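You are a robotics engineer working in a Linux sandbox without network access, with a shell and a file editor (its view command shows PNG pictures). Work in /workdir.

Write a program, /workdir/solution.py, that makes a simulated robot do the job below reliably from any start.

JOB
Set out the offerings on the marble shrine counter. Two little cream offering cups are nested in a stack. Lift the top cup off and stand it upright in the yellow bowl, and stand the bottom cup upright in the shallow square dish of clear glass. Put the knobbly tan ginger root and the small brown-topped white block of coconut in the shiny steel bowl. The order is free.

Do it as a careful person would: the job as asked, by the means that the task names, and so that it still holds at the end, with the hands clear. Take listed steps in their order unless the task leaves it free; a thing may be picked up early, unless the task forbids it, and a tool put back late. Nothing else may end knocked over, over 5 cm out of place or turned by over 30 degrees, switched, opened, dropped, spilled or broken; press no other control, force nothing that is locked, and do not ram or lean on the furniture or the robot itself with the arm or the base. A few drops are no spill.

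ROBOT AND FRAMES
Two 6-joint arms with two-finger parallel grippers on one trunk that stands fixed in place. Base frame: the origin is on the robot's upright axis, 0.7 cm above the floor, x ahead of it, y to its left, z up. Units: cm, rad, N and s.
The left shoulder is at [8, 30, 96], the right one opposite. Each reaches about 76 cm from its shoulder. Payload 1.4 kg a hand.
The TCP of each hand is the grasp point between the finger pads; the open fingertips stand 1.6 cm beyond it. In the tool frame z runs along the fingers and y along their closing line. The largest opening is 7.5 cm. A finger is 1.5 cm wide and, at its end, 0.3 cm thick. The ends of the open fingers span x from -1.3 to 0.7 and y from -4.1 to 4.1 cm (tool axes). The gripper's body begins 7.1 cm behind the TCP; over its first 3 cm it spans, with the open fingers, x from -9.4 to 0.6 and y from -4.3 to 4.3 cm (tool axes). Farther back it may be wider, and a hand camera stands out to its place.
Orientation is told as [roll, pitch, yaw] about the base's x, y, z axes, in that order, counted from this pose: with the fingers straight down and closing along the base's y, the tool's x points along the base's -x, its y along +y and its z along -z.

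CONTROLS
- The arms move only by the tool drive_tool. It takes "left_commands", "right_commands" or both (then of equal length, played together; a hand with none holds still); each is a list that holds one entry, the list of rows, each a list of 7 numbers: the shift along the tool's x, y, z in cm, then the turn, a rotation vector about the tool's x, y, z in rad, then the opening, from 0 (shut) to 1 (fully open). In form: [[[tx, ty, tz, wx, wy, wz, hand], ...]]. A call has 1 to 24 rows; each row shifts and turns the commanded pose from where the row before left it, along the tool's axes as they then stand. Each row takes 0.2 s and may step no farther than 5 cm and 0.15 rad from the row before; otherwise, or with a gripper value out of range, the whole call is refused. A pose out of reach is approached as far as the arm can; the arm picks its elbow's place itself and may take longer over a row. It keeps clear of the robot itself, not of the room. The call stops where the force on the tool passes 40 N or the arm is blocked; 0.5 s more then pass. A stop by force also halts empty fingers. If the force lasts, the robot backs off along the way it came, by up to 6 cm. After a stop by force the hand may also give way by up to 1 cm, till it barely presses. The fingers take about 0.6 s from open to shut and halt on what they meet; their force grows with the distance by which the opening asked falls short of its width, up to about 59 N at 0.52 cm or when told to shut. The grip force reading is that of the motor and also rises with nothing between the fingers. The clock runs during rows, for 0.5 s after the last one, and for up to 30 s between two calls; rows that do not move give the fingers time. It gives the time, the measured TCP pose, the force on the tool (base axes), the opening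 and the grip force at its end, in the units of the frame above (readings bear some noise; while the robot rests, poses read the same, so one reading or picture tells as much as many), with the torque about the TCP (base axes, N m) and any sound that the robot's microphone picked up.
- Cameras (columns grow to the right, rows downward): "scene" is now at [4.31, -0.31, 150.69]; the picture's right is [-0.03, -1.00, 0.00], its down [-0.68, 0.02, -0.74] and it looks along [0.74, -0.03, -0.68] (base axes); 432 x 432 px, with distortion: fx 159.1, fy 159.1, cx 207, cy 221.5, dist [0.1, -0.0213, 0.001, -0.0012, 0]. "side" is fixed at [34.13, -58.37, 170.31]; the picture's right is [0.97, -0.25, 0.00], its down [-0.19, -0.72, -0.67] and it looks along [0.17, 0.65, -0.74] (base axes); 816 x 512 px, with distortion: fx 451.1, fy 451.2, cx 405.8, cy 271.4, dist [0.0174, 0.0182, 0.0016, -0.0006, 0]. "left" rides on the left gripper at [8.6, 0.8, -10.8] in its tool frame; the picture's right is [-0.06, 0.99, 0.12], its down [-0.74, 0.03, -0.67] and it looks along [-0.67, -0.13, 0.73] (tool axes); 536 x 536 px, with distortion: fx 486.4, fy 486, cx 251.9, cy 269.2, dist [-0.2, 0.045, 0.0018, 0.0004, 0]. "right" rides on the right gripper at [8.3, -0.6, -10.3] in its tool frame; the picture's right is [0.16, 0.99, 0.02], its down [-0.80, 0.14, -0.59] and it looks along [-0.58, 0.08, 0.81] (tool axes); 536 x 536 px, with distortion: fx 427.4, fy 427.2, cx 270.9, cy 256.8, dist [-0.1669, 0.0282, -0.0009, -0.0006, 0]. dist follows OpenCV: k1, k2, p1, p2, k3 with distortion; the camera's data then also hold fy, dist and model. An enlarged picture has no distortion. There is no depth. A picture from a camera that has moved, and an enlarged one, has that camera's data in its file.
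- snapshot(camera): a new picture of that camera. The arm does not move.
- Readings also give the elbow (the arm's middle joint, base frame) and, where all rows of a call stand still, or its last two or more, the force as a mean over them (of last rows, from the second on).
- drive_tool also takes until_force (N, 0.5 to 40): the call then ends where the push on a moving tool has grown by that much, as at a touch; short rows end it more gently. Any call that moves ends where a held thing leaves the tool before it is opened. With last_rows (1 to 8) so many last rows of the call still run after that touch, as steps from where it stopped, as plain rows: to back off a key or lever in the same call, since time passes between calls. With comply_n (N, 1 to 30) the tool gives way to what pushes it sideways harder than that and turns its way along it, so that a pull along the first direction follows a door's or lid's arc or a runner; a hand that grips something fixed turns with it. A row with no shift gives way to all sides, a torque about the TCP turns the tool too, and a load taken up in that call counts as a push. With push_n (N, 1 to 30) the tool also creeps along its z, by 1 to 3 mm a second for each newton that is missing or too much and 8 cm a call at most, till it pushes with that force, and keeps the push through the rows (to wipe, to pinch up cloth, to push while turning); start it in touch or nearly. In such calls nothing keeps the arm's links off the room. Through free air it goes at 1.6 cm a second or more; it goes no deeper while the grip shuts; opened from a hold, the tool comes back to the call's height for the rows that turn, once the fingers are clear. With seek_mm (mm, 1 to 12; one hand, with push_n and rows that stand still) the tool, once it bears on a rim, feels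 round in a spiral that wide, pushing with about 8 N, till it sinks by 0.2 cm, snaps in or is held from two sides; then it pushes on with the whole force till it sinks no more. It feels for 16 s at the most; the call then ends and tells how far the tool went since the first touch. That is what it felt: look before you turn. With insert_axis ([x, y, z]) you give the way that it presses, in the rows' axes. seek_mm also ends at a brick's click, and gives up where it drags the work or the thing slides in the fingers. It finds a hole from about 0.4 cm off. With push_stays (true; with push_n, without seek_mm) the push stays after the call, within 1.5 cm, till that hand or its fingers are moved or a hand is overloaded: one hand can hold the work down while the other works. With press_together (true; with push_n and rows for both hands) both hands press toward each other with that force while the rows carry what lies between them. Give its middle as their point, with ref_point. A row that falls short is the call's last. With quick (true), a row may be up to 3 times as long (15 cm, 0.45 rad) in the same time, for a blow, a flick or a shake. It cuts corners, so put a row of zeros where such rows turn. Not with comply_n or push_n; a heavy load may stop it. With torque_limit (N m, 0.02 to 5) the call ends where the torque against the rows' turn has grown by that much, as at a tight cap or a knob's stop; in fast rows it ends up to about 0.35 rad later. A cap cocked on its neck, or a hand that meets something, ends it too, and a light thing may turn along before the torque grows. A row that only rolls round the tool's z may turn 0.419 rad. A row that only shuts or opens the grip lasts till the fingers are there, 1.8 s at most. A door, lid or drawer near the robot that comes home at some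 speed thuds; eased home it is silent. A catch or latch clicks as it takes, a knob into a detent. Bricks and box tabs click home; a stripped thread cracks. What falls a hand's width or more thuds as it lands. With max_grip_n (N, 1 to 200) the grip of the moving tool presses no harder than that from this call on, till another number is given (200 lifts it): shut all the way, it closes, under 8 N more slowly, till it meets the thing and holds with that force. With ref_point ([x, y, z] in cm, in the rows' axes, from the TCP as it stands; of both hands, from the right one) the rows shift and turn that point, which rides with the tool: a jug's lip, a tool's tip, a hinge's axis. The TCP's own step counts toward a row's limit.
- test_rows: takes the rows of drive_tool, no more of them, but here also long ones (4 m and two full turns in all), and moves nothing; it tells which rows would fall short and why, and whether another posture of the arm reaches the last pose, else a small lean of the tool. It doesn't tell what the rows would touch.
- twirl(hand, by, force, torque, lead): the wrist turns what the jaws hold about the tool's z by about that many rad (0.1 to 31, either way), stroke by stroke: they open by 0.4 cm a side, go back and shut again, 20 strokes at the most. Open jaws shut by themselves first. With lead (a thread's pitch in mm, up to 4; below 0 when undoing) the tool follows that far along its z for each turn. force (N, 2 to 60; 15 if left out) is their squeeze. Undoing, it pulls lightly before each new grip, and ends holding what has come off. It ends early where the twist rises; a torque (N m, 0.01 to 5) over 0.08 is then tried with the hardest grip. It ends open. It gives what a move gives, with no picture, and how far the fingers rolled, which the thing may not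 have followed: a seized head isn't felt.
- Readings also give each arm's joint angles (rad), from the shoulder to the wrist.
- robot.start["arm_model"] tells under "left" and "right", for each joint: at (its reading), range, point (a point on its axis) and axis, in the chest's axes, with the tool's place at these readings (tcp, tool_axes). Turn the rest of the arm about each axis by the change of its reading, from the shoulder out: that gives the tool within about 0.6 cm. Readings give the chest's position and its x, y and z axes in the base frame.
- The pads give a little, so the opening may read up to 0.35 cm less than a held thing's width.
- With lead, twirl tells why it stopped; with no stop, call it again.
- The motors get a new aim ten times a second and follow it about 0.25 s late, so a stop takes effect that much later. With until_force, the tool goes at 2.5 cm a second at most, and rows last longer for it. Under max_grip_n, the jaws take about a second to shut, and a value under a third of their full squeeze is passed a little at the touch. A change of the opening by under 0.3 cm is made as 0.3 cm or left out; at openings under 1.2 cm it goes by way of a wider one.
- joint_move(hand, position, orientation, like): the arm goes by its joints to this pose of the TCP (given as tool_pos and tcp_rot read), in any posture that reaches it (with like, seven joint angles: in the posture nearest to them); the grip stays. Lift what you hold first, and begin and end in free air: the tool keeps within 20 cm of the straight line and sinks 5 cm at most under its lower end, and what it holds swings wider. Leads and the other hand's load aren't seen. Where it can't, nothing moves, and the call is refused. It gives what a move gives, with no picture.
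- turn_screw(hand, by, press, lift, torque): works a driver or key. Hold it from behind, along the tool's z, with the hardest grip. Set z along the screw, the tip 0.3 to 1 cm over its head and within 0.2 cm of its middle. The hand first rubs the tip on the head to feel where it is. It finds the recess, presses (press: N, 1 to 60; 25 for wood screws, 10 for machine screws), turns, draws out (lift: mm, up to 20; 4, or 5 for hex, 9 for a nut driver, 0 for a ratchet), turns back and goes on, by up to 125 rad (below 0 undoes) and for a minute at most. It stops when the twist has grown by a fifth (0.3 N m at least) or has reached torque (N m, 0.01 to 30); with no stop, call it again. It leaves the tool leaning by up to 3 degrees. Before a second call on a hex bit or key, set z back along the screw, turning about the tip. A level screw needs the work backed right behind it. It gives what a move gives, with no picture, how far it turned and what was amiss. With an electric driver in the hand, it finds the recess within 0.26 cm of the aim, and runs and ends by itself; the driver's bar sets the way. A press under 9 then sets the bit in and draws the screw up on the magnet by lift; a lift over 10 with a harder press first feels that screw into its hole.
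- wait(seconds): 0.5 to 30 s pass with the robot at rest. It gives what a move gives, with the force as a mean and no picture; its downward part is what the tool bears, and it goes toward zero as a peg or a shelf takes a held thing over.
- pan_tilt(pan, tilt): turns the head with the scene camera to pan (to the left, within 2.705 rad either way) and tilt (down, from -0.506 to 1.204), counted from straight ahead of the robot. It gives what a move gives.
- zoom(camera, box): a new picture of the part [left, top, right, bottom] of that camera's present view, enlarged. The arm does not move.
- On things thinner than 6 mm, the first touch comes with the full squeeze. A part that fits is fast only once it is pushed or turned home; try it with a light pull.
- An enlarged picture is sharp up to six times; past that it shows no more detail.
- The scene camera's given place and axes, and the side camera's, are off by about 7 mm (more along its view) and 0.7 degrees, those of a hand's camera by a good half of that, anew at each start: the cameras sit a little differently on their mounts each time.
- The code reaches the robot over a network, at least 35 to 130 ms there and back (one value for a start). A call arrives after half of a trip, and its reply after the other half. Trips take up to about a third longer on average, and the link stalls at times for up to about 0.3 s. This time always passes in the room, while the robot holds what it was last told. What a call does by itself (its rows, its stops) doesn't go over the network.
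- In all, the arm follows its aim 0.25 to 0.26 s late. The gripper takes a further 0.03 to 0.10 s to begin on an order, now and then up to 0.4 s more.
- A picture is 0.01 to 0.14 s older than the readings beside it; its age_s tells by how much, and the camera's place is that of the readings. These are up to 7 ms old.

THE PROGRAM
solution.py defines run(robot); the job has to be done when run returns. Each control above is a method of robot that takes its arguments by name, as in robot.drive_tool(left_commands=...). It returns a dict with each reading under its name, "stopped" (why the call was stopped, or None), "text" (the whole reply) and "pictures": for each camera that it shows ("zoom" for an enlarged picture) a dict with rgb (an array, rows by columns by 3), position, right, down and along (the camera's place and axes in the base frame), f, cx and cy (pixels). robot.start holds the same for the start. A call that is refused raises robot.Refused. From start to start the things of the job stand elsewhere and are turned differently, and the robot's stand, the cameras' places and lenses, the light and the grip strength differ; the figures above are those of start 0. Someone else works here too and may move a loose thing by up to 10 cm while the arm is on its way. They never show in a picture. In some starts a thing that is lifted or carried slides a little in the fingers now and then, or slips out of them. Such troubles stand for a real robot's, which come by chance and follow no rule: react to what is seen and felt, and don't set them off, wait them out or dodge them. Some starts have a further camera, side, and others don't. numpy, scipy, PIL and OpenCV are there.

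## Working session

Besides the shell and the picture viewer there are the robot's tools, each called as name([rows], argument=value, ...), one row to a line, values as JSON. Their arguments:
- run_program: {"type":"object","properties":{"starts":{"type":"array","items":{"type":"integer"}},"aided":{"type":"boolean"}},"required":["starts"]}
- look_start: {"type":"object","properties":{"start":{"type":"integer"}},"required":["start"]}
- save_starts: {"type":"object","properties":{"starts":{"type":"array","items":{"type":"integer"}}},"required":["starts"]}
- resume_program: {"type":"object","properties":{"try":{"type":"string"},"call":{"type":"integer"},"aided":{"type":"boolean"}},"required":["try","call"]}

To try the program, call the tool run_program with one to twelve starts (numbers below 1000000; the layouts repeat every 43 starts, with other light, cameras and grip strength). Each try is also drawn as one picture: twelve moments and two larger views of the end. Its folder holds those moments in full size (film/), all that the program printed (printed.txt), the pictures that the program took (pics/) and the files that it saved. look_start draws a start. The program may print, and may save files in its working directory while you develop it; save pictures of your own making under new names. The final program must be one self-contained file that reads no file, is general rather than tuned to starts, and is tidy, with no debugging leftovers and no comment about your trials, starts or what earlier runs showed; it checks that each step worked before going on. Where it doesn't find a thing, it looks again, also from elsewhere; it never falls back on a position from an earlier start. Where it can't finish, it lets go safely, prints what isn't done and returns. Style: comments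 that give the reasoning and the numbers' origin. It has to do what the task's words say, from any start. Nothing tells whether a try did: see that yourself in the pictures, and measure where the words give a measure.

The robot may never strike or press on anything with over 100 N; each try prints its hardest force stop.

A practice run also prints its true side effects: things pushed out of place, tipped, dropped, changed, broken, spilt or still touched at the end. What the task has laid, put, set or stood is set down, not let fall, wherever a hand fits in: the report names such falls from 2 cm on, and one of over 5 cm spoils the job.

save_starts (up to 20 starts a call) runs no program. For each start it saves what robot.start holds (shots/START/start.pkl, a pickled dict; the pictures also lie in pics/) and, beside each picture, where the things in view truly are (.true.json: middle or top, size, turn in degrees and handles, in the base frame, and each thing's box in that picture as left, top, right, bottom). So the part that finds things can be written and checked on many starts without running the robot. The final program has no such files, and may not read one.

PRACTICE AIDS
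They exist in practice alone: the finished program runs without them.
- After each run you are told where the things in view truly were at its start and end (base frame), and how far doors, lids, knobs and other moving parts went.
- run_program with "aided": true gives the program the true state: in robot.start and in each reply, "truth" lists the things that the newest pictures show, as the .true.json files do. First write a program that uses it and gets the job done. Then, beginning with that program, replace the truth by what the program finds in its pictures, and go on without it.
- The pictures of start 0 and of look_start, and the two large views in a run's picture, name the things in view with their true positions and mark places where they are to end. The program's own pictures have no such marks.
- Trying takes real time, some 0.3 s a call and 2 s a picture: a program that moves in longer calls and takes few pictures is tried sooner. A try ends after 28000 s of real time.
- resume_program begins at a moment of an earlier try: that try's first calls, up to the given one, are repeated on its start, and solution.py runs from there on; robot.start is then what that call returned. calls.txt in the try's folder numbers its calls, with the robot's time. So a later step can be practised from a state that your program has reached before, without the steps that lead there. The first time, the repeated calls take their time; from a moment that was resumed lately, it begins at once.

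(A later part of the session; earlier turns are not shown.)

```bash
cd /workdir/runs; for s in 42 85 128 194 188; do echo == $s; cat 075_start$s/printed.txt | tail -5; cut -c1-220 075_start$s/log.txt | head -40; ls 075_start$s | tr '\n' ' '; done
```

```text
== 42
Moving the yellow bowl: the yellow bowl is no longer where it was.
Moving the top cup: the left hand can't set its load down there.
  9   10.4 survey z 95.4 49-85 |yel 74.6,3.2 1.67 |ste 58.8,28.0 1.45 |gla 58.1,-20.0 1.44 |gin 60.4,44.1 1.53 |coc 51.4,42.4 1.27 |top 56.4,9.0 1.49 18.8s
  9   10.4   truth |cup0 57.0,7.0 y-176 t0 |yell 75.4,1.0 y-87 t0 |cup1 57.0,7.0 y-176 t0 |glas 58.1,-22.0 y-134 t0 |ging 61.1,41.8 y95 t0 |stee 59.7,25.9 y121 t0 |coco 52.3,40.4 y-170 t0
 12   41.5   look l NOREG [0. 0. 0.] [0. 0. 0.]
 12   41.5   confirm yellow 0.31 [-0.64 -0.03 -0.14]
 12   41.5 PRINT Moving the yellow bowl: the yellow bowl is no longer where it was.
 21   49.0 survey |yel 74.6,3.2 1.67 |ste 58.8,28.0 1.45 |gla 58.1,-20.0 1.47 |gin 60.4,44.1 1.56 |coc 51.3,42.4 1.30 |top 56.4,9.0 1.52 2.0s
 21   49.0   truth |cup0 57.0,7.0 y-176 t0 |yell 75.4,1.0 y-87 t0 |cup1 57.0,7.0 y-176 t0 |glas 58.1,-22.0 y-134 t0 |ging 61.1,41.8 y95 t0 |stee 59.7,25.9 y121 t0 |coco 52.3,40.4 y-170 t0
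 21   49.0 transfer left stack reach 53 13.88 grasp 0.27 yaw -23 tilt 70 4.70 0.3s
 21   49.0 transfer right stack reach 62 none 0.1s
 21   49.0 transfer left cup reach 47 20.73 grasp 7.77 yaw -15 tilt 70 4.70 1.4s
 21   49.0 transfer left stack reach 53 0.17 grasp 0.00 yaw -23 tilt 40 4.70 0.0s
 23   57.1   look l reg [-2.37  1.34  0.78] [-2.79  1.87 -0.21]
 23   57.1   confirm top cup 0.68 [ 0.03  0.   -0.03]
 24   57.1   glance |yel 74.6,3.2 1.67 |ste 58.8,28.0 1.45 |gla 58.1,-20.0 1.47 |gin 60.4,44.1 1.56 |coc 51.3,42.4 1.30 |top 56.4,9.0 0.68 0.6s
 24   57.1 transfer left stack reach 53 none 0.2s
 26   61.0   look l NOREG [-2.37  1.34  0.82] [-2.79  1.87 -0.21]
 26   61.0   confirm top cup 0.66 [-0.07 -0.26  0.18]
 28   63.6   settle [-0.07  0.03 -0.07] trim [ -1   4   5 -12   2   7] F [3.0, -1.0, 1.1]
 29   63.6   look l NOREG [-2.37  1.34  0.63] [-2.79  1.87 -0.21]
 29   63.6   confirm top cup 0.71 [0.06 0.01 0.02]
 30   65.9   grip 0.00 -> 4.62 26.80
 31   65.9   DEPTH 1.00 lift 0.02 score 0.66 True
 35   69.2   settle [-0.02  0.12 -0.19] trim [  1 -17  -8  -8   0   3] F [1.3, -0.5, -1.0]
 37   72.3    part 0.65 z 0.07 lean 1 [(56.8, 7.0, 98.6, 1), (56.7, 7.1, 96.9, 0)]
 37   72.3    part 0.59 z 0.15 lean 1 [(56.8, 7.0, 98.6, 1), (56.7, 7.1, 96.9, 0)]
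 37   72.3    part 0.44 z 0.21 lean 3 [(56.8, 7.0, 98.6, 1), (56.7, 7.1, 96.9, 0)]
 41   75.7   settle [-0.13 -0.01  0.02] trim [  1  -3   5 -10   0   1] F [-0.1, 0.3, 0.2]
 43   78.7    part 0.73 z 0.01 lean 0 [(56.8, 7.0, 99.7, 0), (56.7, 7.1, 96.9, 0)]
 43   78.7    part 0.63 z 0.05 lean 1 [(56.8, 7.0, 99.7, 0), (56.7, 7.1, 96.9, 0)]
 43   78.7    part 0.30 z 0.81 lean 3 [(56.8, 7.0, 99.7, 0), (56.7, 7.1, 96.9, 0)]
 43   78.7    part 0.24 z 1.04 lean 1 [(56.8, 7.0, 99.7, 0), (56.7, 7.1, 96.9, 0)]
 43   78.7    part 0.20 z 1.45 lean 1 [(56.8, 7.0, 99.7, 0), (56.7, 7.1, 96.9, 0)]
 46   81.5   settle [ 0.15 -0.06  0.13] trim [  2 -11 -11 -10   3   3] F [-0.3, 0.6, -3.3]
 48   84.6    part 0.78 z 0.07 lean 0 [(57.0, 6.8, 100.6, 0), (56.7, 7.1, 96.9, 0)]
 48   84.6    part 0.74 z 0.07 lean 0 [(57.0, 6.8, 100.6, 0), (56.7, 7.1, 96.9, 0)]
 48   84.6    part 0.12 z 0.59 lean 3 [(57.0, 6.8, 100.6, 0), (56.7, 7.1, 96.9, 0)]
 48   84.6    part 0.32 z 1.27 lean 4 [(57.0, 6.8, 100.6, 0), (56.7, 7.1, 96.9, 0)]
 48   84.6    part 0.14 z 1.74 lean 2 [(57.0, 6.8, 100.6, 0), (56.7, 7.1, 96.9, 0)]
 48   84.6    part 0.15 z 2.02 lean 1 [(57.0, 6.8, 100.6, 0), (56.7, 7.1, 96.9, 0)]
 48   84.6    part 0.15 z 2.33 lean 2 [(57.0, 6.8, 100.6, 0), (56.7, 7.1, 96.9, 0)]
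calls.txt film film.png h012.jpg h023.jpg h026.jpg h029.jpg h031.jpg h050.jpg h052.jpg h054.jpg h056.jpg joints.pkl log.txt pics printed.txt s009.jpg s021.jpg s024.jpg s079.jpg solution.py tiles009.pkl tiles021.pkl tiles024.pkl tiles079.pkl == 85
Moving the yellow bowl: the yellow bowl is no longer where it was.
Moving the yellow bowl: the yellow bowl is no longer where it was.
  9   10.7 survey z 94.1 49-86 |yel 75.5,0.9 1.59 |ste 59.7,25.8 1.41 |gla 58.6,-22.2 1.41 |gin 61.4,41.7 1.50 |coc 52.4,40.1 1.23 |top 57.2,6.9 1.37 16.7s
  9   10.7   truth |cup0 57.0,7.0 y-176 t0 |yell 75.4,1.0 y-87 t0 |cup1 57.0,7.0 y-176 t0 |glas 58.1,-22.0 y-134 t0 |ging 61.1,41.8 y95 t0 |stee 59.7,25.9 y121 t0 |coco 52.3,40.4 y-170 t0
 12   40.5   look l NOREG [0. 0. 0.] [0. 0. 0.]
 12   40.5   confirm yellow 0.36 [-0.36 -1.26  0.26]
 13   40.5   glance |yel 75.2,-0.4 0.36 |ste 59.7,25.8 1.41 |gla 58.6,-22.2 1.41 |gin 61.4,41.7 1.50 |coc 52.4,40.1 1.23 |top 57.2,6.9 1.37 0.6s
 13   40.5 HAUL left yellow step [-6.87  9.87 -0.07] offset [-5.22 -1.32  5.9 ] rolls [47, 29, 29] ([75.4, 1.0, 98.1], -87, 0)
 15   45.2   look l reg [-1.29 -0.02 -0.62] [-2.4   1.18 -0.18]
 15   45.2   confirm yellow 0.36 [ 0.   -0.01 -0.  ]
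 17   48.0   settle [-0.03 -0.07  0.04] trim [ -1  23 -27  18  -2   3] F [-2.6, 1.0, 0.8]
 18   48.0   look l NOREG [-1.29 -0.02 -0.62] [-2.4   1.18 -0.18]
 18   48.0   confirm yellow 0.15 [-0.07 -0.13  0.18]
 18   48.0 PRINT Moving the yellow bowl: the yellow bowl is no longer where it was.
 27   56.8 survey |yel 75.5,0.9 1.44 |ste 59.7,25.8 1.38 |gla 58.6,-22.2 1.36 |gin 61.5,41.7 1.55 |coc 52.4,40.1 1.31 |top 57.2,7.0 1.31 1.8s
 27   56.8   truth |cup0 57.0,7.0 y-176 t0 |yell 75.4,1.0 y-87 t0 |cup1 57.0,7.0 y-176 t0 |glas 58.1,-22.0 y-134 t0 |ging 61.1,41.8 y95 t0 |stee 59.7,25.9 y121 t0 |coco 52.3,40.4 y-170 t0
 27   56.8 transfer left stack reach 54 none 0.1s
 27   56.8 transfer right stack reach 61 none 0.1s
 27   56.8 transfer left cup reach 49 none 0.9s
 27   56.8 transfer left stack reach 54 0.17 grasp 0.00 yaw -24 tilt 42 4.70 0.0s
 29   64.3   look l reg [-1.77 -0.61 -0.76] [-3.3   1.98 -0.05]
 29   64.3   confirm top cup 0.65 [ 0.01 -0.02 -0.04]
 30   64.3   glance |yel 75.5,0.9 1.44 |ste 59.7,25.8 1.38 |gla 58.6,-22.2 1.36 |gin 61.5,41.7 1.55 |coc 52.4,40.1 1.31 |top 57.2,6.9 0.65 0.6s
 30   64.3 transfer left stack reach 54 0.17 grasp 0.00 yaw -24 tilt 42 4.70 0.0s
 32   67.4   look l reg [-1.64 -0.7  -0.89] [-3.17  2.17 -0.19]
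 32   67.4   confirm top cup 0.65 [ 0.02 -0.05 -0.06]
 35   71.0   settle [-0.05 -0.04 -0.02] trim [  2 -15   5  -8  -3   6] F [-1.6, -0.4, -1.9]
 36   71.0   look l reg [-1.69 -0.8  -0.85] [-3.11  2.08  0.  ]
 36   71.0   confirm top cup 0.62 [-0.06  0.04 -0.02]
 37   73.8   grip 0.00 -> 4.56 26.70
 38   73.8   DEPTH 0.56 lift 0.08 score 0.58 False
 46   81.9   settle [0.1  0.03 0.01] trim [  2   8 -13   7  -1   3] F [-5.2, 3.2, -2.8]
 47   81.9   look l reg [-1.72 -0.76 -0.84] [-3.19  1.93  0.04]
 47   81.9   confirm top cup 0.51 [-0.1   0.04  0.08]
 48   83.7   grip 0.00 -> 4.57 26.10
 49   83.7   DEPTH 1.07 lift 0.06 score 0.53 True
 51   85.6   settle [ 0.16  0.02 -0.11] trim [  1   0 -12  -4   1   4] F [-8.6, 3.6, -5.4]
 53   88.7    part 0.45 z -0.05 lean 1 [(56.9, 7.2, 98.8, 2), (56.7, 7.2, 96.9, 0)]
 53   88.7    part 0.36 z 0.05 lean 1 [(56.9, 7.2, 98.8, 2), (56.7, 7.2, 96.9, 0)]
 53   88.7    part 0.16 z 0.74 lean 5 [(56.9, 7.2, 98.8, 2), (56.7, 7.2, 96.9, 0)]
 55   90.7   settle [0.07 0.15 0.08] trim [ -1   0 -11   4   1   3] F [-11.9, 3.5, -5.6]
 57   93.7    part 0.51 z -0.10 lean 0 [(56.8, 7.3, 99.9, 2), (56.7, 7.2, 96.9, 0)]
calls.txt film film.png h012.jpg h015.jpg h018.jpg h029.jpg h032.jpg h036.jpg h038.jpg h047.jpg h049.jpg h063.jpg h065.jpg h088.jpg h091.jpg joints.pkl log.txt pics printed.txt s009.jpg s013.jpg s027.jpg s030.jpg s085.jpg s089.jpg s100.jpg solution.py tiles009.pkl tiles013.pkl tiles027.pkl tiles030.pkl tiles085.pkl tiles089.pkl tiles100.pkl == 128
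Moving the yellow bowl: the yellow bowl is no longer where it was.
Moving the top cup: the left hand can't set its load down there.
  9   10.6 survey z 95.6 50-86 |yel 76.0,1.2 1.65 |ste 60.2,25.9 1.36 |gla 58.9,-21.6 1.42 |gin 62.1,42.0 1.48 |coc 52.9,40.3 1.27 |top 57.5,7.1 1.42 22.0s
  9   10.6   truth |cup0 57.0,7.0 y-176 t0 |yell 75.4,1.0 y-87 t0 |cup1 57.0,7.0 y-176 t0 |glas 58.1,-22.0 y-134 t0 |ging 61.1,41.8 y95 t0 |stee 59.7,25.9 y121 t0 |coco 52.3,40.4 y-170 t0
 12   44.8   look l NOREG [0. 0. 0.] [0. 0. 0.]
 12   44.8   confirm yellow 0.01 [-0.46 -0.22 -0.12]
 12   44.8 PRINT Moving the yellow bowl: the yellow bowl is no longer where it was.
 21   52.1 survey |yel 76.0,1.2 1.66 |ste 60.2,25.9 1.35 |gla 58.9,-21.7 1.44 |gin 62.1,42.0 1.54 |coc 52.9,40.3 1.29 |top 57.5,7.1 1.39 1.9s
 21   52.1   truth |cup0 57.0,7.0 y-176 t0 |yell 75.4,1.0 y-87 t0 |cup1 57.0,7.0 y-176 t0 |glas 58.1,-22.0 y-134 t0 |ging 61.1,41.8 y95 t0 |stee 59.7,25.9 y121 t0 |coco 52.3,40.4 y-170 t0
 21   52.1 transfer left stack reach 54 28.73 grasp 0.27 yaw -24 tilt 70 4.70 0.2s
 21   52.1 transfer right stack reach 61 none 0.1s
 21   52.1 transfer left cup reach 49 34.24 grasp 7.77 yaw 24 tilt 70 4.70 1.1s
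 21   52.1 transfer left stack reach 54 0.51 grasp 0.00 yaw -24 tilt 40 4.70 0.3s
 23   60.1   look l reg [-1.36 -0.87  0.65] [-3.33  2.95  0.87]
 23   60.1   confirm top cup 0.63 [ 0.04  0.01 -0.02]
 24   60.1   glance |yel 76.0,1.2 1.66 |ste 60.2,25.9 1.35 |gla 58.9,-21.7 1.44 |gin 62.1,42.0 1.54 |coc 52.9,40.3 1.29 |top 57.5,7.1 0.63 0.5s
 24   60.1 transfer left stack reach 54 none 0.1s
 26   64.2   look l reg [-1.23 -0.77  0.66] [-2.99  2.52  0.64]
 26   64.2   confirm top cup 0.69 [ 0.11 -0.05 -0.04]
 28   66.8   settle [-0.06 -0.08 -0.02] trim [ 2  3  3 -6  0  4] F [0.7, -0.2, 2.8]
 29   66.8   look l reg [-1.24 -0.76  0.64] [-3.34  2.86  0.38]
 29   66.8   confirm top cup 0.74 [0.08 0.04 0.02]
 30   69.0   grip 0.00 -> 4.58 26.60
 31   69.0   DEPTH 0.90 lift 0.03 score 0.69 True
 35   72.2   settle [-0.07  0.04  0.02] trim [  4 -16  -8 -13  -1   0] F [4.5, -2.2, 0.2]
 37   75.3    part 0.72 z 0.12 lean 1 [(56.9, 7.0, 98.8, 1), (56.9, 7.2, 96.9, 0)]
 37   75.3    part 0.73 z 0.16 lean 3 [(56.9, 7.0, 98.8, 1), (56.9, 7.2, 96.9, 0)]
 37   75.3    part 0.17 z 0.82 lean 2 [(56.9, 7.0, 98.8, 1), (56.9, 7.2, 96.9, 0)]
 37   75.3   settle [-0.07  0.04  0.01] trim [  4 -16  -8 -13  -1   0] F [3.7, -1.7, -1.2]
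 39   78.6    part 0.71 z 0.12 lean 1 [(56.9, 7.0, 98.8, 1), (56.9, 7.2, 96.9, 0)]
 39   78.6    part 0.72 z 0.16 lean 2 [(56.9, 7.0, 98.8, 1), (56.9, 7.2, 96.9, 0)]
 39   78.6    part 0.16 z 0.87 lean 2 [(56.9, 7.0, 98.8, 1), (56.9, 7.2, 96.9, 0)]
 39   78.6   settle [-0.07  0.04  0.01] trim [  4 -16  -8 -13  -1   0] F [3.0, -1.8, -0.4]
 41   82.0    part 0.71 z 0.12 lean 1 [(56.9, 7.0, 98.8, 1), (56.9, 7.2, 96.9, 0)]
 41   82.0    part 0.73 z 0.16 lean 2 [(56.9, 7.0, 98.8, 1), (56.9, 7.2, 96.9, 0)]
 41   82.0    part 0.16 z 0.84 lean 2 [(56.9, 7.0, 98.8, 1), (56.9, 7.2, 96.9, 0)]
 41   82.0   settle [-0.07  0.04  0.01] trim [  4 -16  -8 -13  -1   0] F [3.6, -1.7, -0.3]
 43   85.3    part 0.72 z 0.12 lean 1 [(56.9, 7.0, 98.8, 1), (56.9, 7.2, 96.9, 0)]
 43   85.3    part 0.73 z 0.15 lean 2 [(56.9, 7.0, 98.8, 1), (56.9, 7.2, 96.9, 0)]
 43   85.3    part 0.21 z 0.49 lean 4 [(56.9, 7.0, 98.8, 1), (56.9, 7.2, 96.9, 0)]
 43   85.3   settle [-0.07  0.04  0.01] trim [  4 -16  -8 -13  -1   0] F [3.8, -1.5, -1.0]
 45   88.6    part 0.72 z 0.12 lean 1 [(56.9, 7.0, 98.8, 1), (56.9, 7.2, 96.9, 0)]
calls.txt film film.png h012.jpg h023.jpg h026.jpg h029.jpg h031.jpg h061.jpg h063.jpg joints.pkl log.txt pics printed.txt s009.jpg s021.jpg s024.jpg s086.jpg solution.py tiles009.pkl tiles021.pkl tiles024.pkl tiles086.pkl == 194
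Moving the steel bowl: the steel bowl is no longer where it was.
  9   10.8 survey z 94.6 55-90 |yel 68.5,-14.2 1.61 |ste 75.7,12.7 1.49 |gla 64.2,-32.2 1.29 |gin 61.1,20.2 1.42 |coc 63.1,28.1 1.24 |top 63.3,-3.5 1.37 26.3s
  9   10.8   truth |cup0 63.8,-3.9 y-179 t0 |yell 69.3,-14.7 y91 t0 |cup1 63.8,-3.9 y-179 t0 |glas 64.4,-32.4 y-95 t0 |ging 61.5,19.3 y-170 t0 |stee 76.3,12.2 y-111 t0 |coco 63.5,27.2 y131 t0
 12   49.3   look l NOREG [0. 0. 0.] [0. 0. 0.]
 12   49.3   confirm steel 0.06 [-0.34  1.01 -0.1 ]
 12   49.3 PRINT Moving the steel bowl: the steel bowl is no longer where it was.
 21   57.1 survey |yel 68.5,-14.2 1.61 |ste 75.7,12.7 1.49 |gla 64.2,-32.1 1.28 |gin 61.1,20.2 1.50 |coc 63.1,28.0 1.28 |top 63.3,-3.5 1.47 1.7s
 21   57.1   truth |cup0 63.8,-3.9 y-179 t0 |yell 69.3,-14.7 y91 t0 |cup1 63.8,-3.9 y-179 t0 |glas 64.4,-32.4 y-95 t0 |ging 61.5,19.3 y-170 t0 |stee 76.3,12.2 y-111 t0 |coco 63.5,27.2 y131 t0
 21   57.1 transfer left ginger reach 54 6.93 grasp 0.62 yaw 10 tilt 36 3.00 2.7s
 21   57.1 transfer right ginger reach 73 none 0.0s
 23   67.1   look l reg [ 0.41  1.05 -0.2 ] [ 3.09 -1.53 -0.27]
 23   67.1   confirm ginger 0.98 [-0.02 -0.01 -0.  ]
 24   67.1   glance |yel 68.5,-14.2 1.61 |ste 75.7,12.7 1.49 |gla 64.2,-32.1 1.28 |gin 61.0,20.2 0.98 |coc 63.1,28.0 1.28 |top 63.3,-3.5 1.47 0.5s
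 24   67.1 transfer left ginger reach 54 6.93 grasp 0.64 yaw 10 tilt 36 3.00 3.1s
 26   74.0   look l reg [ 0.35  1.05 -0.48] [ 3.18 -1.53 -0.37]
 26   74.0   confirm ginger 0.92 [-0.06  0.01  0.03]
 27   75.9   settle [ 0.09 -0.07 -0.08] trim [0 0 0 0 0 0] F [4.3, -1.6, 2.5]
 28   75.9   look l reg [ 0.4   1.09 -0.54] [ 3.09 -1.55 -0.32]
 28   75.9   confirm ginger 0.84 [ 0.   -0.01  0.02]
 29   79.0   grip 0.00 -> 2.68 27.10
 31   80.8   look l reg [ 0.26  1.26 -0.71] [ 3.71 -1.46 -0.65] held [ 0.08 -0.    1.19] lean 0 0.84
 31   80.8   landing 6.98 yaw -14 tilt 63 fall 0.80 total 2.95 0.1s
 33   83.8   look l reg [ 0.43  1.53 -0.66] [ 3.9  -1.43 -0.64] held [ 0.08 -0.    1.19] lean 8 0.84
 33   83.8   confirm steel 0.67 [ 0.16  0.01 -0.08]
 35   87.2   look l NOREG [ 0.43  1.53 -0.58] [ 3.9  -1.43 -0.64] held [ 0.08 -0.    1.19] lean 31 0.84
 35   87.2   confirm steel 0.67 [0.1  0.06 0.14]
 35   87.2   landing 7.19 yaw -14 tilt 63 fall 0.80 total 2.95 0.1s
 37   89.8   settle [ 0.02  0.02 -0.07] trim [  2  18 -27  13   3  -4] F [1.1, -0.7, 0.2]
 38   91.0   settle [ 0.12 -0.07  0.09] trim [  2  18 -27  13   3  -4] F [6.7, -1.1, 2.7]
 40   93.5 TRUTH moved steel [76.0, 12.1, 98.1] [75.6, 12.1, 98.0]
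 51  104.2 survey |yel 68.5,-14.2 1.61 |ste 75.0,12.6 1.34 |gla 64.2,-32.2 1.29 |gin 73.9,13.3 0.84H |coc 63.1,28.0 1.28 |top 63.3,-3.5 1.47 13.2s
 51  104.2   truth |cup0 63.8,-3.9 y-179 t0 |yell 69.3,-14.7 y91 t0 |cup1 63.8,-3.9 y-179 t0 |glas 64.4,-32.4 y-95 t0 |ging 74.5,12.0 y148 t0 |stee 75.6,12.1 y-115 t0 |coco 63.5,27.2 y131 t0
 51  104.2 end cpu 56.79 rss 442
calls.txt film film.png h012.jpg h023.jpg h026.jpg h028.jpg h031.jpg h033.jpg h035.jpg joints.pkl log.txt pics printed.txt s009.jpg s021.jpg s024.jpg s051.jpg solution.py tiles009.pkl tiles021.pkl tiles024.pkl tiles051.pkl == 188
  9   10.7 survey z 94.1 51-88 |yel 58.2,-22.6 1.57 |ste 74.7,9.6 1.44 |gla 54.8,-42.8 1.32 |gin 56.0,15.1 1.53 |coc 62.8,35.1 1.22 |top 58.4,-9.8 1.30 19.5s
  9   10.7   truth |cup0 59.3,-8.9 y177 t0 |yell 59.3,-21.7 y-94 t0 |cup1 59.3,-8.9 y177 t0 |glas 55.6,-41.8 y64 t0 |ging 56.6,16.1 y82 t0 |stee 75.8,10.7 y-40 t0 |coco 63.5,36.1 y144 t0
 11   41.8   look l reg [-0.66 -0.18  0.11] [ 0.98 -1.99 -1.07]
 11   41.8   confirm steel 0.68 [ 0.2  -0.   -0.04]
 12   41.8   glance |yel 58.2,-22.6 1.57 |ste 75.0,9.6 0.68 |gla 54.8,-42.8 1.32 |gin 56.0,15.1 1.53 |coc 62.8,35.1 1.22 |top 58.4,-9.8 1.30 0.7s
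 12   41.8 HAUL left steel step [-6.65  7.47 -0.01] offset [-4.82 -3.74  5.26] rolls [21, 15, 15] ([75.8, 10.7, 96.8], -40, 0)
 14   46.3   look l reg [-0.51  0.14  0.13] [ 1.33 -2.02 -0.94]
 14   46.3   confirm steel 0.70 [-0.09 -0.01 -0.03]
 21   53.5   settle [-0.02 -0.03  0.66] trim [ -1   2 -10   5   0  -2] F [-2.2, 1.4, -0.1]
 22   53.5   look l reg [-0.53 -0.14  0.01] [ 1.2  -2.08 -1.1 ]
 22   53.5   confirm steel 0.74 [-0.04  0.19 -0.13]
 29   59.9   settle [-0.01 -0.01  0.18] trim [  1  -2   8 -11   0  -3] F [-3.2, 0.4, 0.7]
 30   59.9   look l reg [-0.56 -0.09 -0.03] [ 1.11 -2.04 -1.11]
 30   59.9   confirm steel 0.67 [ 0.02 -0.07 -0.13]
 31   63.6 TRUTH moved steel [75.8, 10.7, 96.8] [76.0, 10.9, 97.3]
 33   63.6    haul 0.00 0.57 [69.89  6.08 99.  ] ([76.0, 10.9, 97.3], -40, 9) [(59.3, -8.9, 97.0, 0)]
 33   63.6   grip 0.00 -> 0.57 29.00
 34   68.4 TRUTH moved steel [76.0, 10.9, 97.3] [69.1, 17.9, 97.0]
 36   68.4    haul 0.00 0.57 [63.28 13.39 99.32] ([69.1, 17.9, 97.0], -40, 3) [(59.3, -8.9, 97.0, 0)]
 39   69.7    haul 0.00 0.57 [63.53 13.27 99.21] ([69.4, 17.8, 97.1], -40, 5) [(59.3, -8.9, 97.0, 0)]
 39   69.7   settle [ 0.16 -0.17 -0.12] trim [  1  -2   8 -11   0  -3] F [3.1, -1.5, -1.4]
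 42   71.1    haul 0.37 0.60 [63.54 13.31 99.19] ([69.4, 17.8, 97.1], -40, 5) [(59.3, -8.9, 97.0, 0)]
 45   73.0    haul 0.69 0.72 [63.55 13.37 99.04] ([69.3, 18.0, 97.1], -38, 5) [(59.3, -8.9, 97.0, 0)]
 48   74.3    haul 1.02 1.02 [63.56 13.37 99.04] ([69.4, 17.8, 97.0], -40, 3) [(59.3, -8.9, 97.0, 0)]
 51   75.6    haul 1.52 1.52 [63.61 13.37 99.06] ([69.5, 17.8, 96.8], -40, 0) [(59.3, -8.9, 97.0, 0)]
 54   77.2    haul 2.02 2.02 [63.53 13.4  98.98] ([69.5, 17.8, 96.8], -40, 0) [(59.3, -8.9, 97.0, 0)]
 57   78.5    haul 2.52 2.52 [63.52 13.39 98.96] ([69.5, 17.8, 96.8], -40, 0) [(59.3, -8.9, 97.0, 0)]
 60   80.0    haul 3.02 3.02 [63.52 13.42 98.95] ([69.5, 17.8, 96.8], -40, 0) [(59.3, -8.9, 97.0, 0)]
 63   81.7    haul 3.52 3.52 [63.52 13.41 98.95] ([69.5, 17.8, 96.8], -40, 0) [(59.3, -8.9, 97.0, 0)]
 72   90.0 survey |yel 58.2,-22.6 1.58 |ste 68.5,16.8 1.36 |gla 54.5,-42.7 1.32 |gin 56.0,15.1 1.55 |coc 62.8,35.2 1.31 |top 58.4,-9.8 1.32 1.9s
 72   90.0   truth |cup0 59.3,-8.9 y177 t0 |yell 59.3,-21.7 y-94 t0 |cup1 59.3,-8.9 y177 t0 |glas 55.6,-41.8 y64 t0 |ging 56.6,16.1 y82 t0 |stee 69.5,17.8 y-40 t0 |coco 63.5,36.1 y144 t0
 72   90.0 transfer left ginger reach 50 6.26 grasp 2.81 yaw -81 tilt 48 3.00 11.3s
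 72   90.0 transfer right ginger reach 65 none 0.5s
 74  109.4   look l reg [-0.52 -0.07  0.14] [ 0.92 -1.79 -1.08]
 74  109.4   confirm ginger 0.95 [0.01 0.   0.  ]
 75  109.4   glance |yel 58.2,-22.6 1.58 |ste 68.5,16.8 1.36 |gla 54.5,-42.7 1.32 |gin 56.0,15.1 0.95 |coc 62.8,35.2 1.31 |top 58.4,-9.8 1.32 0.5s
 75  109.4 transfer left ginger reach 50 6.31 grasp 2.83 yaw -85 tilt 48 3.00 10.5s
 77  123.5   look l reg [-0.46  0.05  0.04] [ 0.76 -1.6  -1.21]
 77  123.5   confirm ginger 0.87 [-0.02 -0.1  -0.02]
 84  130.8   settle [-0.   -0.01 -0.16] trim [ 0 -5  6 -5 -1 -1] F [7.2, 0.9, 2.8]
calls.txt film film.png h011.jpg h014.jpg h022.jpg h030.jpg h074.jpg h077.jpg h085.jpg h088.jpg h090.jpg h092.jpg h112.jpg h115.jpg h121.jpg h123.jpg joints.pkl log.txt pics printed.txt s009.jpg s012.jpg s072.jpg s075.jpg s110.jpg s113.jpg s166.jpg solution.py tiles009.pkl tiles012.pkl tiles072.pkl tiles075.pkl tiles110.pkl tiles113.pkl tiles166.pkl 
```

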